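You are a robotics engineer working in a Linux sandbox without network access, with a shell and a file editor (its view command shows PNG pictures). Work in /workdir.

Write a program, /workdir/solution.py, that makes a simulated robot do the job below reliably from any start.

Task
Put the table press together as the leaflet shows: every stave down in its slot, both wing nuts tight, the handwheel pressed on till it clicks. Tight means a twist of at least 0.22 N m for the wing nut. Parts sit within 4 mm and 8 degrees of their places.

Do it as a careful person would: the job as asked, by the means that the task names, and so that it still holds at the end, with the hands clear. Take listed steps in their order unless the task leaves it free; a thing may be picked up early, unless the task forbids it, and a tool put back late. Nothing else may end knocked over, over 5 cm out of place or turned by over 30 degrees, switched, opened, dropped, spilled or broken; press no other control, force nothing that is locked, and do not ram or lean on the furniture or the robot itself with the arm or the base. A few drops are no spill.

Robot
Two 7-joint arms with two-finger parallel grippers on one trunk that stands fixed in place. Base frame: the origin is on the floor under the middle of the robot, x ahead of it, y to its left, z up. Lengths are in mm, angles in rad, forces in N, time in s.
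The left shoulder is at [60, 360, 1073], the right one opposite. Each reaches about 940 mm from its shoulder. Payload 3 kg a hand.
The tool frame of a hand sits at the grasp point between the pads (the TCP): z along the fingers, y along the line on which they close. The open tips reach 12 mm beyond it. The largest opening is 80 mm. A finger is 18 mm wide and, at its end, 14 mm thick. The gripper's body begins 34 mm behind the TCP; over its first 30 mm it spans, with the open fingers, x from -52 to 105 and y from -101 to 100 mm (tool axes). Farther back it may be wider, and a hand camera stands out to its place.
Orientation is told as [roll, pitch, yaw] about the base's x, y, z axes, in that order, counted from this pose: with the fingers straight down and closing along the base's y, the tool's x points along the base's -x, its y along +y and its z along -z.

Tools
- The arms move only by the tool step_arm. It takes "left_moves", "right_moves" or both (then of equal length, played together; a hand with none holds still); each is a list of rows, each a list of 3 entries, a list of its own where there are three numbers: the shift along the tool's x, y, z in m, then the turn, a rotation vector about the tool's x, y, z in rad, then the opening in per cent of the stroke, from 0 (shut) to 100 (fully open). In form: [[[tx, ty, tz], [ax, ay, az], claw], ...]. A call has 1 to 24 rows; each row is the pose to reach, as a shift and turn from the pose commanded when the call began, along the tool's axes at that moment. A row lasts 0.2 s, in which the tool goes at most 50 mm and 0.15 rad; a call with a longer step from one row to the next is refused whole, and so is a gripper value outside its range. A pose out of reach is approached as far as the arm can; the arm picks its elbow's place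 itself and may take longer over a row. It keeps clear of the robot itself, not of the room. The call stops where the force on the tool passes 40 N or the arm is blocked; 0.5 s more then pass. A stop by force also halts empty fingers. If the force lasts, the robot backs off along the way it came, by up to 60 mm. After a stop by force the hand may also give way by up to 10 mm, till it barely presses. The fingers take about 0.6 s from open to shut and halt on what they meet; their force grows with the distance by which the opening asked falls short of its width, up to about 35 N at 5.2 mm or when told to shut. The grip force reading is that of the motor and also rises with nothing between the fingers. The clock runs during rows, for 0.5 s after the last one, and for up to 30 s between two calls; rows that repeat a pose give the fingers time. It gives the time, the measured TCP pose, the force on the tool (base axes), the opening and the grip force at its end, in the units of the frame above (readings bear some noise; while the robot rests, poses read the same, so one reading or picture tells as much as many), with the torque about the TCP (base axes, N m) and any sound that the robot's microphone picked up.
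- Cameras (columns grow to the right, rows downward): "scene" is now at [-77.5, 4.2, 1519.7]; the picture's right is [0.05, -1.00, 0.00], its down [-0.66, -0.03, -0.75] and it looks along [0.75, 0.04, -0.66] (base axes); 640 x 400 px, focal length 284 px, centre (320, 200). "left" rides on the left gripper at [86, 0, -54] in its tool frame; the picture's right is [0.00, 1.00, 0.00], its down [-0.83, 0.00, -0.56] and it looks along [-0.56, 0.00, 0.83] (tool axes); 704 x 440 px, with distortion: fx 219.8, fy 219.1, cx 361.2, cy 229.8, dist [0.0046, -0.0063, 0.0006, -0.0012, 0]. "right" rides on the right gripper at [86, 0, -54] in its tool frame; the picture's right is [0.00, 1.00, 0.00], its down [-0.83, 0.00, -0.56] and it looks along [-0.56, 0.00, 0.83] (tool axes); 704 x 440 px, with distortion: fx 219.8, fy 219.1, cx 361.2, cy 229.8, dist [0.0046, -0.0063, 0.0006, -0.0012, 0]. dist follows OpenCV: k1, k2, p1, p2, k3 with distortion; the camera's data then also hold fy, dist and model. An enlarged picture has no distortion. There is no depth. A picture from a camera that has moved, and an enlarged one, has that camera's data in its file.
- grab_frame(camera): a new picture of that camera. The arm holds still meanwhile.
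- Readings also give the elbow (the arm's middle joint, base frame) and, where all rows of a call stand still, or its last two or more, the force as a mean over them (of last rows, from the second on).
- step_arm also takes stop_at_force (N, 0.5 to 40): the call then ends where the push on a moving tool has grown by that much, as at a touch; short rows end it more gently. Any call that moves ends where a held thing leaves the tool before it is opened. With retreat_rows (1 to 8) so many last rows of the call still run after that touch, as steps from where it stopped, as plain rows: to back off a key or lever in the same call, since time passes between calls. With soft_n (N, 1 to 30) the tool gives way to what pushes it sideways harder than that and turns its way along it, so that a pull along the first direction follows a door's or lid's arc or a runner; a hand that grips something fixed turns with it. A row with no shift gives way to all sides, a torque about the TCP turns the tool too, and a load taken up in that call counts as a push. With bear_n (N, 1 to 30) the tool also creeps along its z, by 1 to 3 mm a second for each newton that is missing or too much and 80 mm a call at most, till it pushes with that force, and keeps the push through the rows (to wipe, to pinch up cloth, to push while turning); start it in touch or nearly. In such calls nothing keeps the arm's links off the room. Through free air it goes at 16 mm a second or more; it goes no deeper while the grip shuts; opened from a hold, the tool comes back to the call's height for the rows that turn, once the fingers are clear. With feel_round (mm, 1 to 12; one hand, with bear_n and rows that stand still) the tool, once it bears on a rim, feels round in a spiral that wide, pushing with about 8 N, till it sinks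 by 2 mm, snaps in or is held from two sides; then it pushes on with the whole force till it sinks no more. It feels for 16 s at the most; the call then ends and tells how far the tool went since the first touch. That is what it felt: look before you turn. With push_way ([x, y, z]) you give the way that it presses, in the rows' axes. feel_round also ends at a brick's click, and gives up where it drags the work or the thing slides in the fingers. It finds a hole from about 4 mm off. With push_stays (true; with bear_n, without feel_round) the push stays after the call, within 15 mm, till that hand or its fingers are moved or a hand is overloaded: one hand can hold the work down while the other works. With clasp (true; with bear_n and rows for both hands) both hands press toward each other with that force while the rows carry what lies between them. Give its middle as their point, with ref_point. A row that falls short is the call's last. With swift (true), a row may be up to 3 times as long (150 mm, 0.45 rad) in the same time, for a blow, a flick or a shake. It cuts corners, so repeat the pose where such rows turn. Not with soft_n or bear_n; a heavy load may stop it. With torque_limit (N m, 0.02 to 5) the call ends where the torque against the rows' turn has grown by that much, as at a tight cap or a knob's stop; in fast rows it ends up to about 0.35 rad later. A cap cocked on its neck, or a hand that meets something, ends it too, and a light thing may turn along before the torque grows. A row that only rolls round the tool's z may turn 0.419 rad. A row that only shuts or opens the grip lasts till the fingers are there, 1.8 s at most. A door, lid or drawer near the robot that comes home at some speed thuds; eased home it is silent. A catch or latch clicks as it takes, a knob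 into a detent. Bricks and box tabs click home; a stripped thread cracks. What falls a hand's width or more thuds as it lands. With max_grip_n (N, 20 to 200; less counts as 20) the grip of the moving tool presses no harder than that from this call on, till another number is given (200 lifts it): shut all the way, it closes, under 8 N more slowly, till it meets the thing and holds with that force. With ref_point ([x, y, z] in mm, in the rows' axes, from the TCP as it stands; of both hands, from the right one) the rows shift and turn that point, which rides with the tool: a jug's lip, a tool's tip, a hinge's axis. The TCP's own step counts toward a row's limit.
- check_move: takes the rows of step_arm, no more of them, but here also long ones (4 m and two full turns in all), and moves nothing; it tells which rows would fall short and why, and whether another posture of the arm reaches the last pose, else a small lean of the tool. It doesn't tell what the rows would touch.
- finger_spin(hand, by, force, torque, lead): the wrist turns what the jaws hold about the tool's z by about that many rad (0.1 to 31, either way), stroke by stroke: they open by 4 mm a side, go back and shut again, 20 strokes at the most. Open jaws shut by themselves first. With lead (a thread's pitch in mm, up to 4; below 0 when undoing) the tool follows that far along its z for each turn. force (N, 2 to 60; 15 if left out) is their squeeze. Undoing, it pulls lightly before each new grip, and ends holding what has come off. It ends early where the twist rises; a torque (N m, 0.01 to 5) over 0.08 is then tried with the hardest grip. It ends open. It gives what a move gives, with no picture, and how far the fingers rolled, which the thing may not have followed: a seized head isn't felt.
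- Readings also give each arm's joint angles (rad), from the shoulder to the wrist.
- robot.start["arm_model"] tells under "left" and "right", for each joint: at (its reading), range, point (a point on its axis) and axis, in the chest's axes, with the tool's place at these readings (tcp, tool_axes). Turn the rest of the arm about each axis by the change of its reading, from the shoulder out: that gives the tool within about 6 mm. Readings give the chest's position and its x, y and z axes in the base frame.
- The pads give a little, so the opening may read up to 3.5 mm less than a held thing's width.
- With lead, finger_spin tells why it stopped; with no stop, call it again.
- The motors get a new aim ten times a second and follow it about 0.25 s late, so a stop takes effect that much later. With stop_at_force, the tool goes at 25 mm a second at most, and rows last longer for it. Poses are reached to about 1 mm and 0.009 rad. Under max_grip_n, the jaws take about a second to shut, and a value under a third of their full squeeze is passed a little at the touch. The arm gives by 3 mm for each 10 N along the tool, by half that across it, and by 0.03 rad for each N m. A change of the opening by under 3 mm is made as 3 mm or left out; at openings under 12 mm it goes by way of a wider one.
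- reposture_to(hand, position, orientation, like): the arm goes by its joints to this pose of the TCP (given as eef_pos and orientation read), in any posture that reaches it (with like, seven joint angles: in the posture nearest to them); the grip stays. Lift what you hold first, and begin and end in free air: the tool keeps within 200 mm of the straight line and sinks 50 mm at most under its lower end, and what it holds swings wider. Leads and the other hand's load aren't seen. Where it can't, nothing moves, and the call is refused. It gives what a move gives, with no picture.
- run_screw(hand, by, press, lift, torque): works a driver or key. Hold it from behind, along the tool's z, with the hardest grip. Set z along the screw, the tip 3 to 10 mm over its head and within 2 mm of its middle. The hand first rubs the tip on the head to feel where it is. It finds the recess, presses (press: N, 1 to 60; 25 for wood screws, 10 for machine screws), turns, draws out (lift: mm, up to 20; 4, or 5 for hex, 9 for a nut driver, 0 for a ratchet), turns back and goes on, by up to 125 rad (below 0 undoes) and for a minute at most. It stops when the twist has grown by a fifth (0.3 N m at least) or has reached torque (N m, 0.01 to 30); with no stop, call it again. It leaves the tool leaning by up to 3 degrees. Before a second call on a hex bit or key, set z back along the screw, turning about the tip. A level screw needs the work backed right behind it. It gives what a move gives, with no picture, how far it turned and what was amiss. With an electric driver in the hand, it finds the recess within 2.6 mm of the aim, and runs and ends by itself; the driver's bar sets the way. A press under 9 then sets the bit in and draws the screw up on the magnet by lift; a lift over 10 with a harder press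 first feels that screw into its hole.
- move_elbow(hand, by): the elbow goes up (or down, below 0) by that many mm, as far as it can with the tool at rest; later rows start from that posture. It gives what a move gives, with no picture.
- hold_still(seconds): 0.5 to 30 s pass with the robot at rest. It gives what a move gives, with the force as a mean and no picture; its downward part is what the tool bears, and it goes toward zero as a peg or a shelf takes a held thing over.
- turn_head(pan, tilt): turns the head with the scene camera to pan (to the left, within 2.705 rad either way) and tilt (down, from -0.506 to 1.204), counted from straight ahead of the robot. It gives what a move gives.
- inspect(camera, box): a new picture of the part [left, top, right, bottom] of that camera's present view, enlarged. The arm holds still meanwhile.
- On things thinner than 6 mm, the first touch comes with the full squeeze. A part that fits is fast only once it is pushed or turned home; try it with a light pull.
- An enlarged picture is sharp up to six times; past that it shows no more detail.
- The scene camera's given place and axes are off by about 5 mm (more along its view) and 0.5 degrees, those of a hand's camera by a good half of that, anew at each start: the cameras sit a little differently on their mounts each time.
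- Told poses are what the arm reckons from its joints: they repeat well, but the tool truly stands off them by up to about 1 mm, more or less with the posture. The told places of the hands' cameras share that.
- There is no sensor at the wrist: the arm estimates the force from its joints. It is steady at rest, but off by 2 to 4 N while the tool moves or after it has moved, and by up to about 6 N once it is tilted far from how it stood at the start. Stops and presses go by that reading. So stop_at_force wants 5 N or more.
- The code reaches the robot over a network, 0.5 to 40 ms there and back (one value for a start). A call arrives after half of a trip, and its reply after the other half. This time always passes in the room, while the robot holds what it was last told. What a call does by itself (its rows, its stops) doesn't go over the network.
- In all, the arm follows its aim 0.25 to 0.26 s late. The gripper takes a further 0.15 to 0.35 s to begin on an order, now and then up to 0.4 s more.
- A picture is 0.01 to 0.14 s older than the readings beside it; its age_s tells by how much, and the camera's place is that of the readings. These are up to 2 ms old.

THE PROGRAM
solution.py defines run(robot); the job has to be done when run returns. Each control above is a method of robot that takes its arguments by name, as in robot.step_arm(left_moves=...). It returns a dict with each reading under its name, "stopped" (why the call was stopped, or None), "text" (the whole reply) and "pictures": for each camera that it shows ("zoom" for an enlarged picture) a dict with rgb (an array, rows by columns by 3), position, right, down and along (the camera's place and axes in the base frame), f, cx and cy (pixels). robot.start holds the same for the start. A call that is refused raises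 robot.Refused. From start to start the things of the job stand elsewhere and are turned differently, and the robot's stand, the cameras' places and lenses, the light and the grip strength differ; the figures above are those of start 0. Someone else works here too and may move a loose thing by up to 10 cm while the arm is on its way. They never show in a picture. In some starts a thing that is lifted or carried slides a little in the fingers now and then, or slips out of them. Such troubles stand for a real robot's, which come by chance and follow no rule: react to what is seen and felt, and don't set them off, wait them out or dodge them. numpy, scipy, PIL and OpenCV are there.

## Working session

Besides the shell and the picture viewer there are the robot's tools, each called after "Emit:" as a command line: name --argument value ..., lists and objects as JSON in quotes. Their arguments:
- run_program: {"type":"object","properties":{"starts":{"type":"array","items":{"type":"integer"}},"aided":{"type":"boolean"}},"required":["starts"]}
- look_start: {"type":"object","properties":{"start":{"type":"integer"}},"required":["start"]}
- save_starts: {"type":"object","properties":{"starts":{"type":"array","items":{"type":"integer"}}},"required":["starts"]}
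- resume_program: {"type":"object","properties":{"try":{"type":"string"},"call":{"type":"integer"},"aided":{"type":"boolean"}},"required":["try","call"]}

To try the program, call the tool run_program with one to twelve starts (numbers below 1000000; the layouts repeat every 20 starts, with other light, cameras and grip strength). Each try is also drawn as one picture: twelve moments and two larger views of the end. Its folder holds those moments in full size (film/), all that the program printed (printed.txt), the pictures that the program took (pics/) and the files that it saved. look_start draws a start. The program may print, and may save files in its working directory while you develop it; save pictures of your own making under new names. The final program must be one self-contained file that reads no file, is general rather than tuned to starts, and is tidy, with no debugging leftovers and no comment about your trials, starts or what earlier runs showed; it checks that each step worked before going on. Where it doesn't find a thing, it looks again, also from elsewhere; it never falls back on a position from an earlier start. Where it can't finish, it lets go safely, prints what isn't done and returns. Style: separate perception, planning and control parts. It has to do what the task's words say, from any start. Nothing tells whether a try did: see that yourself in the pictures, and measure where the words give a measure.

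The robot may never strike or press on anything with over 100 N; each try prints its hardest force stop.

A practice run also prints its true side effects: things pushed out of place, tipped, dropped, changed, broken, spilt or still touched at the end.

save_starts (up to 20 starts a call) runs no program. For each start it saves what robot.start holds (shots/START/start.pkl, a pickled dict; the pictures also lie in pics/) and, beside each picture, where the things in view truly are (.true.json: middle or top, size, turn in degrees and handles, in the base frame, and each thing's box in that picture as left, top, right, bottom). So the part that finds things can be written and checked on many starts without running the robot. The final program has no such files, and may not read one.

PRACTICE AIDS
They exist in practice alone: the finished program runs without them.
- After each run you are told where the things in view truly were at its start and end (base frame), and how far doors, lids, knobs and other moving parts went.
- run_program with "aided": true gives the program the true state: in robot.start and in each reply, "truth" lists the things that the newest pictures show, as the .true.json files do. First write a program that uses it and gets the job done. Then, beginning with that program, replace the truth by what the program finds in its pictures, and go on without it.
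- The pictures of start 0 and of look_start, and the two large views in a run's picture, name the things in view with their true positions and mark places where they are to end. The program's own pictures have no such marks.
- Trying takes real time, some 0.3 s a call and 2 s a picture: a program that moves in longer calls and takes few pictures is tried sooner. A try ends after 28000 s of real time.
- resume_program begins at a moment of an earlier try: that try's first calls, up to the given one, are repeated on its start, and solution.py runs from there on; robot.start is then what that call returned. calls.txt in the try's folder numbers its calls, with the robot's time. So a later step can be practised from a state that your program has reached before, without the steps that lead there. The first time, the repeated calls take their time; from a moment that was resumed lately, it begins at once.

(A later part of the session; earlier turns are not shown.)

```bash
cd /workdir; cat src/a_geometry.py
```

```text
"""Put the table press together as its leaflet shows.

The file has five parts: geometry (poses and models of the parts), perception,
planning, control, and the job itself.  Lengths are in mm, angles in rad.
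"""
import math
import re
from contextlib import suppress
from dataclasses import dataclass, replace
from functools import cached_property, lru_cache, partial
from itertools import product

import cv2
import numpy as np
from scipy.spatial.distance import cdist
from scipy.spatial.transform import Rotation

# =============================================================================
# Geometry: poses, and models of the parts
# =============================================================================

TABLE = 740.0
FINGERS_DOWN = np.diag([-1.0, 1.0, -1.0])
UP = np.array([0.0, 0.0, 1.0])
DEG = math.pi / 180
ROUND = 24


def turn(axis, angle):
    return Rotation.from_rotvec(np.eye(3)["xyz".index(axis)] * angle).as_matrix()


def pose(position=(0, 0, 0), rotation=None):
    result = np.eye(4)
    result[:3, 3] = position
    if rotation is not None:
        result[:3, :3] = rotation
    return result


def upright(x=0.0, y=0.0, z=0.0, yaw=0.0):
    return pose((x, y, z), turn("z", yaw))


def tool_pose(position, yaw, tilt=0.0):
    """A tool that closes level; with tilt > 0 its camera's side hangs low."""
    return pose(position, turn("z", yaw) @ turn("y", -tilt) @ FINGERS_DOWN)


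def shifted(at, by):
    return pose(at[:3, 3] + by, at[:3, :3])


def raised(at, by):
    return shifted(at, UP * by)


def inverse(at):
    return pose(-at[:3, :3].T @ at[:3, 3], at[:3, :3].T)


def carry(at, points):
    return points @ at[:3, :3].T + at[:3, 3]


def yaw_of(at):
    return math.atan2(at[1, 0], at[0, 0])


def level(at, height=None):
    """The nearest upright pose, at another height if one is given."""
    return upright(*at[:2, 3], at[2, 3] if height is None else height, yaw_of(at))


def spun(at, count):
    """The poses in which a part with this many like sides looks the same."""
    return [at @ upright(yaw=k * 2 * math.pi / count) for k in range(count)]


def lean_of(at):
    return math.acos(np.clip(at[2, 2], -1, 1))


def angle_between(a, b):
    return Rotation.from_matrix(a[:3, :3].T @ b[:3, :3]).magnitude()


def gap_between(a, b):
    return float(np.linalg.norm(a[:3, 3] - b[:3, 3]))


def wrap(angle, period=2 * math.pi):
    return (angle + period / 2) % period - period / 2


def unit(vectors):
    return vectors / np.maximum(np.linalg.norm(vectors, axis=-1, keepdims=True), 1e-9)


class Shape:
    """What a camera sees of a part (edges, hiding solids) and what a hand can hit (balls).

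    An edge point has a place, a direction and a radius: with a radius it stands
    for one side of the outline of a rod around that point.  A solid has a middle,
    half sizes, a yaw and a bore: it is a box, or a tube if its bore is 0 or more.
    """

    def __init__(self, name, symmetry=1):
        self.name, self.symmetry = name, symmetry
        self.edges = np.zeros((0, 7))
        self.solids = np.zeros((0, 8))
        self.balls = np.zeros((0, 4))

    def _add_edges(self, points, directions, rod):
        directions = np.broadcast_to(directions, points.shape)
        for radius in (rod, -rod) if rod else (0.0,):
            self.edges = np.vstack([self.edges, np.c_[points, directions, np.full(len(points), radius)]])

    def _add_balls(self, points, radius):
        self.balls = np.vstack([self.balls, np.c_[points, np.full(len(points), radius)]])

    def line(self, a, b, count, rod=0.0):
        a, b = np.array(a, float), np.array(b, float)
        self._add_edges(np.linspace(a, b, count + 2)[1:-1], unit(b - a), rod)

    def outline(self, corners, count):
        for a, b in zip(corners, np.roll(corners, -1, 0)):
            self.line(a, b, count)

    def circle(self, centre, radius, count, rod=0.0):
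        angles = (np.arange(count) + 0.3) * 2 * math.pi / count
        out = np.c_[np.cos(angles), np.sin(angles), 0 * angles]
        self._add_edges(centre + radius * out, np.cross(UP, out), rod)

    def block(self, centre, half, yaw=0.0, edges=0, pitch=8.0):
        at, half = upright(*centre, yaw), np.array(half, float)
        self.solids = np.vstack([self.solids, np.r_[centre, half, yaw, -1]])
        for k in range(3 if edges else 0):
            for u, v in ((1, 1), (1, -1), (-1, 1), (-1, -1)):
                a, b = (carry(at, np.roll([end, u, v], k) * half) for end in (1, -1))
                self.line(a, b, max(2, round(edges * math.sqrt(half[k] / half.max()))))
        if pitch:
            axes = [np.linspace(-h, h, math.ceil(2 * h / pitch) + 1) for h in half]
            grid = np.stack(np.meshgrid(*axes), -1).reshape(-1, 3)
            rim = np.isclose(np.abs(grid), half)
            self._add_balls(carry(at, grid[np.isclose(grid[:, 2], half[2]) | (rim.sum(1) > 1)]), 0.0)

    def barrel(self, x, y, radius, low, high, bore=0.0):
        self.solids = np.vstack([self.solids, (x, y, (low + high) / 2, radius, radius, (high - low) / 2, 0, bore)])
        if radius <= 8 and high - low > 2 * radius:
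            heights = np.arange(high - radius / 2, low, -5.0)
            self._add_balls(np.c_[np.tile([x, y], (len(heights), 1)), heights], radius)
            return
        rings = [(radius, z) for z in np.linspace(high, low, math.ceil((high - low) / 13) + 1)]
        rings += [(r, high) for r in np.arange(bore, radius - 5, 14.0)]
        for r, z in rings:
            angles = np.linspace(0, 2 * math.pi, math.ceil(r * 0.7) + 1, endpoint=False)
            self._add_balls(np.c_[x + r * np.cos(angles), y + r * np.sin(angles), z + 0 * angles], 0.0)

    def joined(self, parts):
        """A shape of this one with other upright ones, given as (shape, pose)."""
        whole = Shape(self.name, self.symmetry)
        for shape, at in [(self, np.eye(4)), *parts]:
            edges, solids = shape.edges.copy(), shape.solids.copy()
            edges[:, :3], edges[:, 3:6] = carry(at, edges[:, :3]), edges[:, 3:6] @ at[:3, :3].T
            solids[:, :3], solids[:, 6] = carry(at, solids[:, :3]), solids[:, 6] + yaw_of(at)
            whole.edges, whole.solids = np.vstack([whole.edges, edges]), np.vstack([whole.solids, solids])
        return whole

    def _in_solids(self, points):
        """The points' x, y and z in each solid's own frame, as arrays of points by solids."""
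        x, y, z = (points[:, k, None] - self.solids[:, k] for k in range(3))
        cos, sin = np.cos(self.solids[:, 6]), np.sin(self.solids[:, 6])
        return np.stack([cos * x + sin * y, cos * y - sin * x, z])

    def _beyond_solids(self, points):
        """How far the points lie beyond each solid's bounds: two across it, and one in height."""
        local, half, bore = self._in_solids(points), self.solids[:, 3:6].T[:, None], self.solids[:, 7]
        beyond = np.abs(local) - half
        radius = np.hypot(local[0], local[1])
        beyond[0] = np.where(bore < 0, beyond[0], radius - half[0])
        beyond[1] = np.where(bore < 0, beyond[1], np.where(bore > 0, bore - radius, -99))
        return beyond

    def distance(self, points):
        """How far each point lies outside the nearest solid."""
        beyond = self._beyond_solids(points)
        return (np.sqrt((np.maximum(beyond, 0) ** 2).sum(0)) + np.minimum(beyond.max(0), 0)).min(1)

    def tops(self, points, margin):
        """The height of its top above or below each point, or within a margin of that."""
        over = self._beyond_solids(points)[:2].max(0) < margin
        return np.where(over, self.solids[:, 2] + self.solids[:, 5], -np.inf).max(1)

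    @cached_property
    def centre(self):
        volumes = self.solids[:, 3:6].prod(1)
        return volumes @ self.solids[:, :3] / volumes.sum()

    @cached_property
    def radius(self):
        return np.linalg.norm(self.balls[:, :3] - self.centre, axis=1).max()

    def lying(self, rotation):
        """Its pose, turned like this, with its centre over the origin and its lowest point at that height."""
        lowest = (self.balls[:, :3] @ rotation[2] - self.balls[:, 3] * (rotation[2, 2] < 0.9)).min()
        return pose((*-(rotation @ self.centre)[:2], -lowest), rotation)

    def hides(self, points, eye, skin=0.4):
        """Which of the points it hides from the eye."""
        start, half, bore = self._in_solids(points), self.solids[:, 3:6].T[:, None] - skin, self.solids[:, 7]
        way = self._in_solids(eye[None]) - start + 1e-9
        ends = np.stack([-half - start, half - start]) / way
        enter, leave = ends.min(0), ends.max(0)
        a, b, c = (way[:2] ** 2).sum(0), (start[:2] * way[:2]).sum(0), (start[:2] ** 2).sum(0)

        def within(radius):
            square = b * b - a * (c - radius ** 2)
            root = np.sqrt(np.maximum(square, 0))
            return np.where(square > 0, (-b - root) / a, 9), np.where(square > 0, (root - b) / a, -9)

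        first, last = within(half[0])
        enter = np.maximum(np.maximum(enter[2], 0), np.where(bore < 0, enter[:2].max(0), first))
        leave = np.minimum(np.minimum(leave[2], 1), np.where(bore < 0, leave[:2].min(0), last))
        first, last = within(bore + skin)
        return ((leave > enter) & ((bore <= 0) | (first > enter) | (last < leave))).any(1)


# The base is fixed to the table.  Its frame has its origin on the table, and its x points away from the spout.
TABLE_FRONT, TABLE_SIDE = -240.0, 700.0
POST_Y, POST_SHOULDER, STUD_TOP = 102.0, 184.0, 215.0
SLOT_RADIUS, RING_TOP, SLOT_FLOOR, PLATE_FLOOR = 62.5, 52.5, 34.5, 42.3
STAVE_HALF = np.array([12.5, 4.5, 50.0])
HOOP_LEDGE, BEAM_LOW, BEAM_HIGH, SPINDLE_TOP = 14.0, 26.0, 42.0, 114.0
RACK_FLOOR, RACK_TOP, RACK_PITCH = 8.0, 25.0, 46.0
PEG_TOP, WASHER_HEIGHT, WHEEL_SOCKET = 20.0, 4.0, 14.0
THREAD_LEAD, THREAD_LENGTH = 1.25, 7.0


def base_shape():
    shape = Shape("base")
    for k in range(12):
        at = upright(z=RING_TOP, yaw=k * 30 * DEG)
        shape.outline(carry(at, np.array([[57.55, -13, 0], [57.55, 13, 0], [67.45, 13, 0], [67.45, -13, 0]])), 3)
        for r in (54.55, 70.75):
            shape.line(carry(at, np.array([r, -0.268 * r, 0])), carry(at, np.array([r, 0.268 * r, 0])), 4)
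        shape.block(carry(at, np.array([62.65, 0, -9])), (8.1, 17, 9), k * 30 * DEG, pitch=18)
    for radius in (88.9, 84.85):
        shape.circle((0, 0, 49.6), radius, 48)
    shape.barrel(0, 0, 88.9, 31, 49.6, bore=84.85)
    shape.barrel(0, 0, 84.85, 31, SLOT_FLOOR)
    shape.barrel(0, 0, 53, SLOT_FLOOR, PLATE_FLOOR)
    shape.block((-103, 0, 37), (17, 11, 6))
    for y in (-POST_Y, POST_Y):
        shape.circle((0, y, 49.6), 14, 16)
        shape.barrel(0, y, 14, 0, 49.6)
        shape.block((0, 1.2 * y, 2), (9, 10, 2), pitch=10)
        shape.line((0, y, 50), (0, y, POST_SHOULDER), 12, rod=8)
        shape.circle((0, y, POST_SHOULDER), 8, 12)
        shape.barrel(0, y, 8, 40, POST_SHOULDER)
        shape.line((0, y, POST_SHOULDER), (0, y, STUD_TOP - 1), 6, rod=3.9)
        shape.circle((0, y, STUD_TOP), 3, 10)
        shape.barrel(0, y, 4, POST_SHOULDER, STUD_TOP - 1)
    return shape


def stave_shape():
    shape = Shape("stave", 2)
    shape.block((0, 0, 50), STAVE_HALF, pitch=9)
    x, y, z = STAVE_HALF - 1.2
    for u in (-1, 1):
        for v in (-1, 1):
            shape.line((u * x, v * y, 50 - z), (u * x, v * y, 50 + z), 10, rod=1.2)
            shape.line((-x, u * y, 50 + v * z), (x, u * y, 50 + v * z), 5, rod=1.2)
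            shape.line((u * x, -y, 50 + v * z), (u * x, y, 50 + v * z), 6, rod=1.2)
    return shape


RACK_PLACES = [upright(RACK_PITCH * i, RACK_PITCH * j, RACK_FLOOR)
               for i in (-1, 0, 1) for j in (-1.5, -0.5, 0.5, 1.5)]


def rack_shape():
    shape = Shape("rack")
    shape.block((0, 0, RACK_TOP / 2), (66.6, 95, RACK_TOP / 2), edges=14, pitch=14)
    mouth = np.array([[-13, -5, 0], [13, -5, 0], [13, 5, 0], [-13, 5, 0]])
    for place in RACK_PLACES:
        shape.outline(carry(level(place, RACK_TOP), mouth), 2)
    return shape


def plate_shape():
    shape = Shape("strainer plate", ROUND)
    shape.circle((0, 0, 10), 53.2, 56)
    shape.circle((0, 0, 10), 9, 14)
    shape.circle((0, 0, 26), 9, 14)
    shape.circle((0, 0, 28), 7, 12)
    shape.line((0, 0, 10), (0, 0, 26), 5, rod=9)
    shape.barrel(0, 0, 53.2, 0, 10)
    shape.barrel(0, 0, 9, 10, 26)
    return shape


def hoop_shape():
    shape = Shape("hoop", ROUND)
    for radius, z in ((75.2, 31), (75.2, 0), (60.3, 17)):
        shape.circle((0, 0, z), radius, 56)
    shape.barrel(0, 0, 75.2, 0, 31, bore=73.5)
    shape.barrel(0, 0, 74, HOOP_LEDGE, 17, bore=60.3)
    return shape


def head_shape():
    shape = Shape("press head", 2)
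    shape.block((0, 0, (BEAM_LOW + BEAM_HIGH) / 2), (14, 117.9, (BEAM_HIGH - BEAM_LOW) / 2), edges=20)
    for y in (-POST_Y, POST_Y):
        shape.circle((0, y, BEAM_HIGH), 4.6, 12)
    shape.circle((0, 0, 10), 52, 32)
    shape.barrel(0, 0, 52, 0, 10)
    shape.circle((0, 0, 56), 15, 16)
    shape.barrel(0, 0, 15, BEAM_HIGH, 56)
    shape.barrel(0, 0, 6.5, 56, 100)
    shape.line((0, 0, 100), (0, 0, 113), 5, rod=5)
    shape.circle((0, 0, SPINDLE_TOP), 3.8, 8)
    shape.barrel(0, 0, 5, 100, SPINDLE_TOP - 1)
    return shape


def board_shape():
    shape = Shape("board")
    shape.block((0, 0, 6), (64.7, 61.5, 6), edges=14, pitch=20)
    return shape


def washer_shape():
    shape = Shape("washer", ROUND)
    for radius, z, count in ((13, WASHER_HEIGHT, 32), (13, 0, 32), (5.1, WASHER_HEIGHT, 16)):
        shape.circle((0, 0, z), radius, count)
    shape.barrel(0, 0, 13, 0, WASHER_HEIGHT, bore=4.5)
    return shape


def nut_shape():
    """The wings lie along x."""
    shape = Shape("wing nut", 2)
    for radius, z, count in ((9, 12, 20), (9, 0, 20), (5.1, 12, 16)):
        shape.circle((0, 0, z), radius, count)
    shape.line((0, 0, 0), (0, 0, 12), 4, rod=9)
    shape.barrel(0, 0, 9, 0, 12)
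    wing = np.array([[9, 2.9], [16.8, 6.2], [23.1, 14.6], [21.3, 22.6], [14.8, 22.6], [9, 13]])
    for side in (-1, 1):
        for y in (-1.7, 1.7):
            corners = np.c_[side * wing[:, 0], np.full(len(wing), y), wing[:, 1]]
            for a, b in zip(corners, corners[1:]):
                shape.line(a, b, 3)
        shape.block((side * 14, 0, 11), (5, 1.7, 4), pitch=0)
        shape.block((side * 18, 0, 17.5), (3.5, 1.7, 5), pitch=5)
    return shape


def wheel_shape():
    shape = Shape("handwheel", 6)
    shape.circle((0, 0, 6.2), 40, 40, rod=4.8)
    shape.barrel(0, 0, 43, 3, 9.5, bore=37)
    shape.circle((0, 0, 30), 10.9, 16)
    shape.line((0, 0, 12), (0, 0, 28), 6, rod=13.1)
    shape.barrel(0, 0, 13, 0, 28)
    for k in range(6):
        at = upright(z=6.8, yaw=k * 60 * DEG)
        shape.line(carry(at, np.array([15, 0, 0])), carry(at, np.array([34, 0, 0])), 3, rod=2.8)
    return shape


def leaflet_shape():
    shape = Shape("leaflet")
    shape.outline(np.array([[0, -212, 2], [0, 212, 2], [147, 212, 268], [147, -212, 268]]), 24)
    for z in range(20, 270, 40):
        shape.block((0.55 * z + 8, 0, z - 10), (6, 210, 10), pitch=30)
    return shape


def pads_shape():
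    """The edges of the black pads on the wide open fingers, in the tool's frame."""
    shape = Shape("pads")
    for y in (-1, 1):
        shape.line((9, 49.3 * y, -3), (9, 49.3 * y, 10), 8)
        shape.line((-8, 48.55 * y, -3.85), (8, 48.55 * y, -3.85), 8)
        shape.line((-9, 41.5 * y, -3.85), (-9, 47.5 * y, -3.85), 6)
        shape.line((9, 42.5 * y, 10.85), (9, 48.3 * y, 10.85), 6)
        shape.block((0, 44.5 * y, 3.5), (8, 3.5, 6.5), pitch=0)
    return shape


BASE, STAVE, RACK, PLATE, HOOP = base_shape(), stave_shape(), rack_shape(), plate_shape(), hoop_shape()
HEAD, BOARD, WASHER, NUT, WHEEL = head_shape(), board_shape(), washer_shape(), nut_shape(), wheel_shape()
LEAFLET, PADS = leaflet_shape(), pads_shape()

STOCK = {
    RACK: [(STAVE, place) for place in RACK_PLACES],
    BOARD: [(part, upright(x, y, PEG_TOP, 90 * DEG)) for part, x in ((WASHER, -35), (NUT, 35)) for y in (32, -32)],
}
STAVE_FLIPPED = pose(2 * STAVE.centre, turn("x", math.pi))


def slot_place(bearing):
    """A stave's pose in the slot at this bearing (degrees, 0 is opposite the spout)."""
    return upright(yaw=bearing * DEG) @ upright(SLOT_RADIUS, 0, SLOT_FLOOR, 90 * DEG)


STAVE_TOP = SLOT_FLOOR + 2 * STAVE_HALF[2]
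BEAM_TOP = POST_SHOULDER + BEAM_HIGH - BEAM_LOW
SIDES = (("left", POST_Y), ("right", -POST_Y))
# The leaflet's steps: a name, a kind of part, and its seat in the base's frame.
STEPS = [
    ("the strainer plate", PLATE, upright(z=PLATE_FLOOR)),
    *((f"the stave at {bearing} degrees", STAVE, slot_place(bearing))
      for bearing in (0, 30, -30, 60, -60, -90, 90, 120, -120, 150, -150, 180)),
    ("the hoop", HOOP, upright(z=STAVE_TOP - HOOP_LEDGE)),
    ("the press head", HEAD, upright(z=POST_SHOULDER - BEAM_LOW)),
    *((f"the {side} washer", WASHER, upright(0, y, BEAM_TOP)) for side, y in SIDES),
    *((f"the {side} wing nut", NUT, upright(0, y, BEAM_TOP + WASHER_HEIGHT)) for side, y in SIDES),
    ("the handwheel", WHEEL, upright(z=POST_SHOULDER - BEAM_LOW + SPINDLE_TOP - WHEEL_SOCKET)),
]


@dataclass(eq=False)
class Thing:
    """A shape at a pose; it may sit in a holder, stand for several things seen as one, or have gone astray."""
    shape: Shape
    at: np.ndarray
    holder: "Thing" = None
    includes: tuple = ()
    astray: bool = False

    @property
    def place(self):
        return self.at[:3, 3]

    @property
    def centre(self):
        return carry(self.at, self.shape.centre)

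    @property
    def toppled(self):
        return lean_of(self.at) > 6 * DEG

    def sits_in(self, seat):
        """Whether it is down in a seat; a wing nut may be anywhere on its thread."""
        offset, play = (self.at - seat)[:3, 3], THREAD_LENGTH + 4 if self.shape is NUT else 3.2
        return np.hypot(*offset[:2]) < 4 and abs(offset[2]) < play and not self.toppled

    def balls(self):
        return np.c_[carry(self.at, self.shape.balls[:, :3]), self.shape.balls[:, 3]]

    def surroundings(self, margin):
        points = carry(self.at, self.shape.edges[:, :3])
        return np.vstack([points + step for step in np.vstack([np.eye(3), -np.eye(3)]) * margin])


def others(things, *these):
    return [thing for thing in things if thing not in these]


@lru_cache(maxsize=None)
def hand_shape(opening):
    """The gripper with the arm's last link, in the tool's frame."""
    boxes = [
        ((-20, -102, -52), (20, 102, -34)),         # the body, in three tiers
        ((-25, -104, -72), (25, 104, -52)),
        ((-32, -104, -102), (32, 104, -72)),
        ((-52, -17, -82), (-19, 17, -40)),          # the box on its back
        ((20, -6, -100), (80, 6, -66)),             # the camera's stalk
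        ((76, -13, -84), (107, 13, -48)),           # the camera
        ((-40, -105, -148), (40, 105, -102)),       # cable and handle
        ((-45, -45, -255), (45, 45, -102)),         # the last link
    ]
    for x, inner, outer, back, front in ((9, 0, 14, -8, 12), (9.5, 6, 21, -16, -8), (10.5, 13, 25, -34, -16)):
        near, far = opening / 2 + inner, opening / 2 + outer
        boxes += [((-x, near, back), (x, far, front)), ((-x, -far, back), (x, -near, front))]
    shape = Shape("hand")
    for low, high in np.array(boxes, float):
        shape.block((low + high) / 2, (high - low) / 2, pitch=500)
    return shape


@lru_cache(maxsize=None)
def fingers_shape(opening):
    shape = Shape("fingers")
    shape.solids = hand_shape(opening).solids[-6:] + (0, 0, 0, 1, 1, 1, 0, 0)
    return shape
```

```bash
cd /workdir; cat src/b_perception.py
```

```text
# =============================================================================
# Perception: models are laid over enlarged pictures, edge on edge
# =============================================================================

CAMERA_IN_TOOL = pose((86, 0, -54), Rotation.from_matrix(
    np.c_[(0, 1, 0), (-0.8268, 0, -0.5625), (-0.5625, 0, 0.8268)]).as_matrix())
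ANGLE_BINS = 8
STAVE_TINT = (0.28, 0.30)   # log(red / green) and log(green / blue), beyond those of the table
STAVE_BODY = np.array(list(product((-10, 0, 10), (-2.5, 2.5), np.linspace(3, 97, 12))))


def camera_pose(picture):
    axes = np.c_[picture["right"], picture["down"], picture["along"]]
    return pose(picture["position"], Rotation.from_matrix(axes).as_matrix())


def direction_bins(runs):
    return np.round(np.arctan2(runs[..., 1], runs[..., 0]) * ANGLE_BINS / math.pi).astype(int) % ANGLE_BINS


class View:
    """A picture, the place of its camera, and the things that may hide others in it."""

    def __init__(self, picture, mount, screens):
        self.told = camera_pose(picture)
        self.at = self.told @ mount
        self.focal = picture["f"]
        self.centre = np.array([picture["cx"], picture["cy"]]) - 0.5
        self.image = cv2.GaussianBlur(picture["rgb"].astype(np.float32), (0, 0), 1.0)
        self.size = np.array(self.image.shape[1::-1])
        self.screens = screens
        self.spreads = {}

    def project(self, points):
        local = (points - self.at[:3, 3]) @ self.at[:3, :3]
        return local[..., :2] / np.maximum(local[..., 2:], 1.0) * self.focal + self.centre

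    def holds(self, pixels, border=4):
        return ((pixels > border) & (pixels < self.size - border)).all(-1)

    def pixels_per_mm(self, point):
        return self.focal / max((point - self.at[:3, 3]) @ self.at[:3, 2], 1.0)

    def unhidden(self, points, things):
        eye = self.at[:3, 3]
        free = np.ones(len(points), bool)
        for thing in things:
            back = inverse(thing.at)
            free &= ~thing.shape.hides(carry(back, points), carry(back, eye))
        return free

    def screens_of(self, thing):
        return [other for other in self.screens if not other.astray and other not in (thing, *thing.includes)]

    def edges_of(self, thing, at, alone=False):
        """Points and directions of the edges that the camera would see with the thing at this pose."""
        points, ways, rods = np.split(thing.shape.edges, [3, 6], 1)
        points, ways = carry(at, points), ways @ at[:3, :3].T
        points = points + rods * unit(np.cross(ways, points - self.at[:3, 3]))
        keep = self.holds(self.project(points)) | alone
        points, ways = points[keep], ways[keep]
        keep = self.unhidden(points, [Thing(thing.shape, at)] + ([] if alone else self.screens_of(thing)))
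        return points[keep], ways[keep]

    @cached_property
    def slopes(self):
        """For each of several directions, how clearly an edge runs that way at each pixel."""
        dx, dy = (cv2.Sobel(self.image, cv2.CV_32F, k, 1 - k) / 4 for k in (1, 0))
        xx, yy, xy = (dx * dx).sum(2), (dy * dy).sum(2), (dx * dy).sum(2)
        power = np.hypot(xx - yy, 2 * xy) + 1e-6
        clear = power / (power + self.faint ** 2 * 4)
        angles = np.arange(ANGLE_BINS) * 2 * math.pi / ANGLE_BINS
        return [clear * np.maximum(((yy - xx) * math.cos(a) - 2 * xy * math.sin(a)) / power, 0) ** 3
                for a in angles]

    def overlook(self, things):
        """Wipes out the slopes that these things account for."""
        for thing in things:
            points, ways = self.edges_of(thing, thing.at)
            strokes = self.project(points[:, None] + ways[:, None] * [[-6], [6]])
            bins = direction_bins(strokes[:, 1] - strokes[:, 0])
            width = int(np.clip(2.6 * self.pixels_per_mm(thing.place), 3, 15))
            for k, slope in enumerate(self.slopes):
                alike = strokes[np.abs(wrap(bins - k, ANGLE_BINS)) <= 1]
                cv2.polylines(slope, list(alike.round().astype(np.int32)), False, 0, width)
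        self.spreads = {}

    @cached_property
    def faint(self):
        """The step in colour over two pixels below which an edge is lost in the grain."""
        steps = np.linalg.norm(self.image[::3, 2::3] - self.image[::3, :-2:3], axis=2)
        return max(1.5, 2.0 * float(np.percentile(steps, 35)))

    def likeness(self, pixels, runs, reach, shown=1.0):
        """For sets of pixels: how clearly edges run these ways within reach of them."""
        size = 2 * max(step for step in (0, 1, 2, 3, 4, 6, 9, 13, 19, 28) if step <= 1.1 * reach) + 1
        if size not in self.spreads:
            disc = cv2.getStructuringElement(cv2.MORPH_ELLIPSE, (size, size))
            maps = np.stack([cv2.blur(cv2.dilate(m.astype(np.float32), disc), (size, size)) for m in self.slopes])
            self.spreads = dict(list(self.spreads.items())[-3:])
            self.spreads[size] = np.pad(maps - 0.5 * maps.mean(0), ((0, 0), (1, 1), (1, 1)))
        spots = np.clip(np.round(pixels).astype(int) + 1, 0, self.size + 1)
        return (self.spreads[size][direction_bins(runs), spots[..., 1], spots[..., 0]] * shown).mean(-1)

    def scores(self, thing, at, shifts, step, bare=None):
        """How well the thing fits the picture after each of these shifts, which lie a step apart."""
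        points, ways = self.edges_of(thing, at, alone=True)
        every = len(points) // 91 + 1
        points, ways = points[::every], ways[::every]
        pixels = self.project(points + shifts[:, None])
        return self.likeness(pixels, self.project(points + ways) - self.project(points),
                             0.5 * step * min(self.pixels_per_mm(np.r_[at[:2, 3], TABLE]), 12),
                             1.0 if bare is None else self.read(bare, pixels))

    @cached_property
    def ground(self):
        """For every fourth pixel of every fourth row, the point of the table's plane that lies behind it."""
        grid = np.stack(np.meshgrid(*(np.arange(0, n, 4) for n in self.size)), -1)
        rays = np.dstack([(grid - self.centre) / self.focal, np.ones(grid.shape[:2])]) @ self.at[:3, :3].T
        return self.at[:3, 3] + rays * (TABLE - self.at[2, 3]) / np.minimum(rays[..., 2:], -1e-3)

    def bare(self, things):
        """A small picture that tells where none of these things is seen."""
        free = self.unhidden(self.ground.reshape(-1, 3), things).reshape(self.ground.shape[:2])
        return cv2.erode(free.astype(np.uint8), np.ones((3, 3), np.uint8))

    def read(self, small, pixels):
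        """The values of a small picture at these pixels; 0 outside it."""
        spots = np.clip(pixels, 0, self.size - 1).astype(int) // 4
        return small[spots[..., 1], spots[..., 0]] * self.holds(pixels, 0)

    def wood(self, known):
        """A small picture: 1 where it shows a stave's tint that no known thing explains, -1 where no stave can be."""
        logs, bare = np.log(self.image[::4, ::4] + 6), self.bare(known) > 0
        tints, ahead = logs[..., :2] - logs[..., 1:], self.ground[..., 0] - known[0].place[0]
        table = bare & (ahead > TABLE_FRONT) & (ahead < 150)
        usual = np.median(tints[table] if table.any() else tints[0], 0)
        tinted = np.linalg.norm(tints - usual - STAVE_TINT, axis=2) < 0.13
        wooden = [thing for thing in known if thing.shape in (STAVE, HEAD, LEAFLET)]
        return (tinted & (self.bare(wooden) > 0)).astype(int) - (bare & ~tinted)

    def nearest_edges(self, pixels, along, reach):
        """How far to the side of each pixel the likeliest edge lies, and how strong that is."""
        across = np.c_[-along[:, 1], along[:, 0]]
        steps = np.arange(-math.ceil(reach) - 1, math.ceil(reach) + 1.1, 0.5)
        profile = 0
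        for k in (-2, 0, 2):
            spots = (pixels + k * along)[:, None] + steps[:, None] * across[:, None]
            profile += cv2.remap(self.image, spots.astype(np.float32), None, cv2.INTER_LINEAR,
                                 borderMode=cv2.BORDER_REPLICATE) / 3
        rise = np.linalg.norm(profile[:, 2:] - profile[:, :-2], axis=2)
        before, here, after, steps = rise[:, :-2], rise[:, 1:-1], rise[:, 2:], steps[2:-2]
        peaks = (here >= after) & (here > before) & (here > self.faint / 2)
        merit = peaks * np.sqrt(here) * np.exp(-0.5 * (steps / (0.6 * reach)) ** 2)
        best = np.arange(len(pixels)), merit.argmax(1)
        bend = np.minimum(before[best] - 2 * here[best] + after[best], -1e-6)
        offset = steps[best[1]] + np.clip(0.25 * (before[best] - after[best]) / bend, -0.5, 0.5)
        return offset, here[best] * peaks[best] / self.faint


@dataclass
class Match:
    """A pose found for a thing; support is the share of its visible edge points that the picture bears out."""
    at: np.ndarray
    support: float = 0.0
    count: int = 0
    strain: float = 0.0


def moved(at, twist, frame):
    """The pose after a shift twist[:3] and a turn twist[3:], both in the given frame."""
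    return frame @ pose(twist[:3], Rotation.from_rotvec(twist[3:]).as_matrix()) @ inverse(frame) @ at


def sweep(views, thing, frame, middle, spans, keep):
    """Tries a grid of twists around the middle one; gives the best few and the grid's half steps."""
    at = moved(thing.at, middle, frame)
    sights = [(view, *view.edges_of(thing, at)) for view in views]
    sights = [sight for sight in sights if len(sight[1]) >= 8]
    if not sights:
        return [middle], np.zeros(6)
    arms = carry(inverse(frame), np.vstack([sight[1] for sight in sights])) - middle[:3]
    levers = np.r_[1, 1, 1, np.sqrt((arms ** 2).sum(1).mean() - (arms ** 2).mean(0))]
    step = 0.8
    while np.prod(2 * np.round(spans * levers / step) + 1) > 5000:
        step *= 1.15
    counts = np.round(spans * levers / step).astype(int)
    axes = [np.arange(-n, n + 1) * step / lever for n, lever in zip(counts, levers)]
    twists = middle + np.stack(np.meshgrid(*axes), -1).reshape(-1, 6)
    turns = frame[:3, :3] @ Rotation.from_rotvec(twists[:, 3:]).as_matrix()
    scores, best = 0, []
    for view, points, ways in sights:
        strokes = np.stack([points, points + ways])[:, ::math.ceil(len(points) / 160)]
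        first, second = (view.project(ends @ turns.transpose(0, 2, 1) + carry(frame, twists[:, None, :3]))
                         for ends in carry(inverse(frame) @ thing.at @ inverse(at), strokes))
        reach = 0.5 * step * view.pixels_per_mm(points.mean(0))
        scores += view.likeness(first, second - first, reach) * len(points) / len(arms)
    while len(best) < keep and scores.max() > -1:
        best.append(twists[scores.argmax()])
        scores[(np.abs(twists - best[-1]) * levers).max(1) < 2.5 * step] = -1
    return best, np.where(counts > 0, step / levers, 0) * (step > 1.6)


def edge_equations(view, thing, at, frame, reach_mm):
    """Edge offsets in pixels, their weights, and how they change with twists of the thing and the camera."""
    points, ways = view.edges_of(thing, at)
    if len(points) < 6:
        return np.zeros(0), np.zeros(0), np.zeros((0, 12))
    pixels = view.project(points)
    along = unit(view.project(points + ways) - pixels)
    reach = np.clip(reach_mm * view.pixels_per_mm(points.mean(0)), 2.0, 24.0)
    offsets, strength = view.nearest_edges(pixels, along, reach)
    weights = np.minimum(strength / 3, 1) / (1 + (offsets / (0.35 * reach)) ** 2) ** 2
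    seen = carry(inverse(view.at), points)
    across = np.c_[-along[:, 1], along[:, 0]]
    pull = np.c_[across, -(across * seen[:, :2]).sum(1) / seen[:, 2]] * view.focal / seen[:, 2:]
    push = pull @ view.at[:3, :3].T @ frame[:3, :3]
    slopes = np.c_[push, np.cross(carry(inverse(frame), points), push), -pull, -np.cross(seen, pull)]
    return offsets, weights, slopes


def refine(views, thing, frame, twist, spans, reaches=(2.0, 1.5, 1.2, 0.9, 0.7, 0.7)):
    """Draws the model's edges onto the pictures', against springs that hold it to the expected pose."""
    def equations(reach):
        at, pivot = moved(thing.at, twist, frame), shifted(frame, frame[:3, :3] @ twist[:3])
        return map(np.concatenate, zip(*(edge_equations(view, thing, at, pivot, reach) for view in views)))

    springs = np.diag((2 / spans) ** 2)
    for offsets, weights, slopes in map(equations, reaches):
        scaled = slopes[:, :6].T * weights / 4
        twist = twist + np.linalg.solve(scaled @ slopes[:, :6] + springs, scaled @ offsets - springs @ twist)
    _, weights, _ = equations(1.6)
    support = float(np.mean(np.minimum(weights / 0.5, 1))) if len(weights) else 0.0
    return Match(moved(thing.at, twist, frame), support, len(weights), float(((twist / spans) ** 2).sum()))


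def match(views, thing, spans, frame=None, keep=3):
    """Finds the thing within these spans (3 shifts, 3 turns, in its own or the given frame) of its pose."""
    frame = thing.at if frame is None else frame
    spans = np.array(spans, float)
    starts, finer = sweep(views, thing, frame, np.zeros(6), spans, keep)
    while finer.any():
        found = [sweep(views, thing, frame, start, finer, 1) for start in starts]
        starts, finer = [f[0][0] for f in found], found[0][1]
    matches = [refine(views, thing, frame, start, spans) for start in [np.zeros(6)] + starts]
    return max(matches, key=lambda m: (m.support - 0.04 * m.strain) * min(m.count, 0.8 * matches[0].count + 1))


def match_held(view, thing, tool):
    """The pose of a part in the fingers: where it was, unless the picture clearly shows that it has slid."""
    if thing.shape is STAVE and abs(thing.at[:3, 1] @ tool[:3, 1]) > 0.7:
        # Seen edge on, a stave shows how far it has slid along its length, and little else.
        frame, spans = pose(tool[:3, 3], thing.at[:3, :3]), np.array([0.3, 1.0, 1.0, 0.02, 0.003, 0.01])
        slides = np.arange(-24, 29, 1.5)
        found = [refine([view], Thing(STAVE, thing.at @ upright(z=-by), includes=(thing,)), frame, np.zeros(6),
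                        spans, (1.2, 0.9, 0.7, 0.7)) for by in slides]
        unmoved, far = found[np.abs(slides).argmin()], np.abs(slides) > 4
        best = np.argmax([(m.support - 0.5) * m.count for m in found] - 0.06 * unmoved.count * far)
        return found[best] if far[best] else unmoved
    spin, swing = 0.01 if thing.shape.symmetry == ROUND else 0.08, min(12 / thing.shape.radius, 0.4)
    found = match([view], thing, (3, 0.7, 3, 0.025, 0.06, spin), tool)
    for spans in ((14, 1, 20, 0.03, 0.35, spin), (5, 2, 7, swing, swing, swing)):
        slid = match([view], thing, spans, tool) if found.support < 0.8 else found
        found = slid if slid.support > found.support + 0.1 else found
    return found


def rests_of(shape, turns, *lies):
    """The poses in which a shape may rest on a level top: upright, or laid over by these rotations."""
    return [upright(yaw=yaw * DEG) @ (np.eye(4) if lie is None else shape.lying(lie))
            for lie in lies for yaw in turns]


RESTS = {shape.name: rests_of(shape, turns, None) for shape, turns in (
    (BASE, range(-15, 16, 5)), (RACK, range(-50, 51, 5)), (BOARD, range(-54, 55, 6)), (LEAFLET, range(-24, 25, 2)),
    (PLATE, [0]), (HOOP, [0]), (WASHER, [0]), (WHEEL, range(0, 60, 15)), (HEAD, range(0, 180, 5)),
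    (NUT, range(0, 180, 15)), (STAVE, range(0, 180, 15)))}
RESTS[STAVE.name] += rests_of(STAVE, range(0, 180, 5), turn("x", 90 * DEG), turn("y", 90 * DEG))
RESTS[NUT.name] += rests_of(NUT, range(0, 360, 15), turn("x", 124 * DEG),
                            *(turn("y", roll * DEG) @ turn("x", 90 * DEG) for roll in (-17, 17)))


def tiles_of(area, size):
    """The middles of the tiles, at most so wide, that cover an area; and the tiles' half sizes."""
    marks = [np.linspace(a, b, 2 * math.ceil((b - a) / size) + 1) for a, b in area]
    return [np.array([x, y, TABLE]) for x, y in product(*(m[1::2] for m in marks))], [m[1] - m[0] for m in marks]


def search(view, thing, area, step=6.0):
    """Scores the places on an area of the bare table for a thing; gives the best of each tile and rest."""
    bare = view.bare(view.screens_of(thing))
    middles, halves = tiles_of(area, 130)
    shifts = np.stack(np.meshgrid(*(np.arange(-half, half, step) for half in halves), 0), -1).reshape(-1, 3)
    for middle, rest in product(middles, RESTS[thing.shape.name]):
        scale = view.pixels_per_mm(middle)
        if scale < 12 and view.holds(view.project(middle), -60 * scale):
            scores = view.scores(thing, shifted(rest, middle), shifts, step, bare)
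            yield scores.max(), shifted(rest, middle + shifts[scores.argmax()]), [view]


def distinct(hits, thing, count, apart):
    """The best few hits that differ from one another, each as a thing at that pose and its views."""
    chosen = []
    for _, at, views in sorted(hits, key=lambda hit: -hit[0]):
        guess = Thing(thing.shape, at, includes=(thing, *thing.includes))
        if all(np.linalg.norm(guess.centre - other.centre) + 3 * apart * angle_between(at, other.at) > apart
               for other, _ in chosen):
            chosen.append((guess, views))
        if len(chosen) == count:
            break
    return chosen


def find(thing, looks):
    """Matches, the best first, for a thing that may be anywhere on the areas that these views show."""
    hits = [hit for view, area in looks for hit in search(view, thing, area)]
    matches = [match(views, guess, (7, 7, 2, 0.01, 0.01, 0.1), pose(guess.centre), keep=1)
               for guess, views in distinct(hits, thing, 6, 20)]
    return sorted([Match(thing.at), *matches], key=lambda m: -m.support * m.count ** 0.5)


TIPS = Rotation.from_rotvec([np.zeros(3)] + [
    angle * DEG * turn("z", heading * DEG)[:, 0] for angle in (6, 12, 20, 30, 42, 56, 70) for heading in range(0, 360, 45)
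]).as_matrix()


def landings(shape, things, middle, half, step):
    """How a part may lie on a tile with the things on it: at each spot, tipped so that its centre is lowest.

    Gives poses with the part's centre at the origin, each with the places for that centre.
    """
    count = math.ceil((half + shape.radius) / step) + 1
    marks = np.arange(-count, count + 1) * step
    grid = np.stack(np.meshgrid(marks, marks, 0, indexing="ij"), -1).reshape(-1, 3)
    relief = np.max([np.full(len(grid), TABLE)] + [
        thing.place[2] + thing.shape.tops(carry(inverse(level(thing.at)), middle + grid), step / 2) for thing in things], 0)
    spots = np.flatnonzero(np.abs(grid).max(1) <= half)
    balls = shape.balls[::math.ceil(len(shape.balls) / 130)]
    for rest in RESTS[shape.name]:
        heading = turn("z", math.atan2(*(rest[1::-1, 2] + 0.01 * rest[1::-1, 0])))
        rotations = heading @ TIPS @ heading.T @ rest[:3, :3]
        heights = np.array([
            (relief[spots[:, None] + np.round(arms[:, :2] / step).astype(int) @ (len(marks), 1)]
             - arms[:, 2] + balls[:, 3]).max(1) for arms in (balls[:, :3] - shape.centre) @ rotations.transpose(0, 2, 1)])
        lowest = (heights + 0.3 * (np.arange(len(TIPS)) > 0)[:, None]).argmin(0)
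        flat = TABLE + carry(rest, shape.centre)[2]
        for k, height, kept in [(k, heights[k], lowest == k) for k in np.unique(lowest)] + [
                (0, np.full(len(spots), flat), (lowest > 0) | (heights[0] > flat + 2))]:
            if kept.any():
                yield pose(-rotations[k] @ shape.centre, rotations[k]), np.c_[(middle + grid[spots])[:, :2], height][kept]


def landing_hits(views, thing, known, area, step=4.0):
    """Poses, with scores, in which a part may have landed on an area."""
    middles, halves = tiles_of(area, 135)
    for middle in middles:
        for at, places in landings(thing.shape, known, middle, max(halves), step):
            usual = np.median(places, 0)
            scores = sum(view.scores(thing, shifted(at, usual), places - usual, step) for view in views)
            yield scores.max(), shifted(at, places[scores.argmax()]), views


def stave_hits(views, woods, known, area, step=4.0):
    """Poses, with scores, in which a stave fills the space where the views agree on its tint."""
    low = np.array([area[0][0] - 60, area[1][0] - 60, TABLE - 2 * step])
    sizes = np.ceil(np.array([np.ptp(area[0]) + 120, np.ptp(area[1]) + 120, 170]) / step).astype(int)
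    cells = low + step * np.indices(sizes).reshape(3, -1).T
    votes = np.array([view.read(wood, view.project(cells)) for view, wood in zip(views, woods)])
    worth = np.where((votes < 0).any(0) | (cells[:, 2] < TABLE), -2, (votes > 0).sum(0) ** 2 - 0.5)
    seeds = np.flatnonzero(worth > 1)
    worth[seeds[np.min([thing.shape.distance(carry(inverse(thing.at), cells[seeds])) for thing in known], 0) < 0]] = -2
    body, chance = STAVE_BODY - STAVE.centre, np.random.default_rng(0)

    def score(centres, turns):
        spots = np.round((centres[:, None] + body @ turns.as_matrix().transpose(0, 2, 1) - low) / step).astype(int)
        return worth[np.ravel_multi_index(spots.T, sizes, mode="clip")].mean(0)

    if not (worth > 1).any():
        return []
    centres = chance.choice(cells[worth > 1], 20000, p=worth[worth > 1] / worth[worth > 1].sum())
    turns = Rotation.from_quat(chance.normal(size=(len(centres), 4)))
    best = np.argsort(-score(centres, turns))[:300]
    centres, turns = centres[best], turns[best]
    for spread in np.geomspace(8, 1, 60):
        twists = chance.normal(size=(len(centres), 6)) * (0.4, 0.4, 1, 0.01, 0.01, 0.06) * spread
        tries = centres + turns.apply(twists[:, :3]), turns * Rotation.from_rotvec(twists[:, 3:])
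        better = (score(*tries) > score(centres, turns))[:, None]
        centres = np.where(better, tries[0], centres)
        turns = Rotation.from_quat(np.where(better, tries[1].as_quat(), turns.as_quat()))
    return [(value, pose(centre, rotation) @ pose(-STAVE.centre), views)
            for value, centre, rotation in zip(score(centres, turns), centres, turns.as_matrix())]


def settled(shape, at):
    """A measured pose; if it is next to one of rest on the table, then that."""
    at = at @ STAVE_FLIPPED if shape is STAVE and at[2, 2] < 0 else at
    rest = max(RESTS[shape.name], key=lambda rest: rest[2, :3] @ at[2, :3])
    swing = Rotation.align_vectors([UP], [at[:3, :3] @ rest[2, :3]])[0]
    flat = shifted(shape.lying(swing.as_matrix() @ at[:3, :3]), (*carry(at, shape.centre)[:2], TABLE))
    return flat if swing.magnitude() < 5 * DEG and abs((flat - at)[2] @ np.r_[shape.centre, 1]) < 3.5 else at


def find_fallen(thing, views, area, likely):
    """The best match for a part that may lie anyhow on an area or on the things there, or at a likely pose."""
    known = views[0].screens_of(thing)
    for view in views:
        view.overlook(known)
    swing, woods = min(7 / thing.shape.radius, 0.35), []
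    if thing.shape is STAVE:
        spans, woods = (6, 6, 7, swing, swing, 0.45), [view.wood(known) for view in views]
        best = distinct(stave_hits(views, woods, known, area), thing, 3, 12)
        guesses = [replace(guess, at=at) for guess, _ in best for at in spun(guess.at, 8)[:4]]
    else:
        spans = (4, 4, 5, swing, swing, swing)
        guesses = [guess for guess, _ in distinct(landing_hits(views, thing, known, area), thing, 14, 12)]
    guesses += [guess for guess, _ in distinct([(0, at, views) for at in likely], thing, len(likely), 3)]
    matches = [match(views, guess, spans, pose(guess.centre, guess.at[:3, :3]), keep=1) for guess in guesses]
    for found in matches if woods else ():
        tints = [view.read(wood, view.project(carry(found.at, STAVE_BODY))) for view, wood in zip(views, woods)]
        found.support += 0.4 * (np.mean(tints) - 0.35)

    def merit(found):
        total = 0.0
        for view in views:
            points, ways = view.edges_of(thing, found.at)
            if len(points):
                pixels, reach = view.project(points), 0.8 * view.pixels_per_mm(points[0])
                total += len(points) * view.likeness(pixels, view.project(points + ways) - pixels, reach)
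        return total / math.sqrt(found.count + 1) * max(found.support, 0)

    best = max(matches, key=merit, default=Match(thing.at))
    return replace(best, at=settled(thing.shape, best.at))


def calibrate(views, thing, close_up):
    """The pose of a fixed thing that a hand's camera saw in several views, and how that camera sits on its mount.

    The close-up shows the hand's own pads.  The unknowns are twists: of the thing, of the mount,
    and for each view a small one for the arm's own error.
    """
    pads = Thing(PADS, close_up.told @ inverse(CAMERA_IN_TOOL))
    close_up.screens = []
    shift = (pads.at - match([close_up], pads, (8, 8, 8, 0.001, 0.001, 0.001)).at)[:3, 3] @ close_up.told[:3, :3]
    mount, wobbles = np.r_[shift, 0, 0, 0], np.zeros((len(views), 6))
    for view in views:
        view.at = view.told @ pose(shift)
    at = match(views[:1], thing, (36, 36, 3, 0.01, 0.01, 0.06)).at
    starts = [match([view], replace(thing, at=at), (7, 7, 4, 0.01, 0.01, 0.04)).at for view in views]
    springs = np.diag(np.r_[[10.0] * 3, 0.002, 0.002, 0.1, [3.0] * 3, [0.005] * 3,
                            np.tile([0.3] * 3 + [0.0007] * 3, len(views))] ** -2.0)
    for reach in (None, 1.5, 1.0, 0.7, 0.7, 0.7):
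        close_up.at = moved(close_up.told, mount, close_up.told)
        offsets, weights, slopes = edge_equations(close_up, pads, pads.at, pads.at, 0.7)
        blocks = [(offsets, weights / 4, np.pad(slopes[:, 6:], ((0, 0), (6, wobbles.size))))]
        for k, view in enumerate(views):
            view.at = moved(view.told, mount + wobbles[k], view.told)
            offsets, weights, slopes = edge_equations(view, thing, at if reach else starts[k], at, reach or 0.7)
            if not reach:
                gap = inverse(at) @ starts[k]
                offsets = offsets + slopes[:, :6] @ np.r_[gap[:3, 3], Rotation.from_matrix(gap[:3, :3]).as_rotvec()]
            blocks.append((offsets, weights, np.c_[slopes, np.kron(np.eye(len(views))[k], slopes[:, 6:])]))
        offsets, weights, slopes = map(np.concatenate, zip(*blocks))
        strain = np.r_[0, 0, 0, Rotation.from_matrix(at[:3, :3]).as_rotvec()[:2], 0, mount, wobbles.ravel()]
        scaled = slopes.T * weights / 4
        step = np.linalg.solve(scaled @ slopes + springs, scaled @ offsets - springs @ strain)
        at, mount, wobbles = moved(at, step[:6], at), mount + step[6:12], wobbles + step[12:].reshape(-1, 6)
    return at, moved(np.eye(4), mount, np.eye(4))


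class Bench:
    """What stands on the table, as it was last seen."""

    def __init__(self):
        self.things = []

    def all(self, shape):
        return [thing for thing in self.things if thing.shape is shape]

    def one(self, shape):
        return self.all(shape)[0]

    @property
    def base(self):
        return self.one(BASE)

    def loose(self):
        return [thing for thing in self.things if not thing.holder and thing.shape not in (BASE, LEAFLET)]

    def held_by(self, holder):
        return [thing for thing in self.things if thing.holder is holder]

    def seats(self, shape):
        """The holders that take parts of a shape, each with a pose for one."""
        seats = [(self.base, self.base.at @ place) for _, kind, place in STEPS if kind is shape]
        return seats + [(self.one(RACK), self.one(RACK).at @ place) for place in RACK_PLACES if shape is STAVE]

    def seated(self, shape, place):
        """The part that sits at a place of the base, if there is one."""
        return next((part for part in self.held_by(self.base)
                     if part.shape is shape and part.sits_in(self.base.at @ place)), None)

    def lodge(self, part, at):
        """Notes where a part was seen, and what holds it there.  The handwheel is held only once it has clicked."""
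        part.at, part.holder, part.astray = at, None, False
        for holder, seat in self.seats(part.shape):
            if part.sits_in(seat) and part.shape is not WHEEL:
                part.at, part.holder = seat if holder.shape is RACK else at, holder

    def add(self, shape, at):
        holder = Thing(shape, at)
        self.things += [holder] + [Thing(part, at @ place, holder) for part, place in STOCK.get(shape, ())]

    def put(self, thing, at):
        """Notes a thing's new pose; what it holds goes along."""
        change = at @ inverse(thing.at)
        for other in [thing, *self.held_by(thing)]:
            other.at = change @ other.at

    def whole(self, thing):
        """A rack or board together with the parts on it; any other thing by itself."""
        if thing.shape not in STOCK:
            return thing
        parts = self.held_by(thing)
        shape = thing.shape.joined([(part.shape, inverse(thing.at) @ part.at) for part in parts])
        return Thing(shape, thing.at, includes=(thing, *parts))
```

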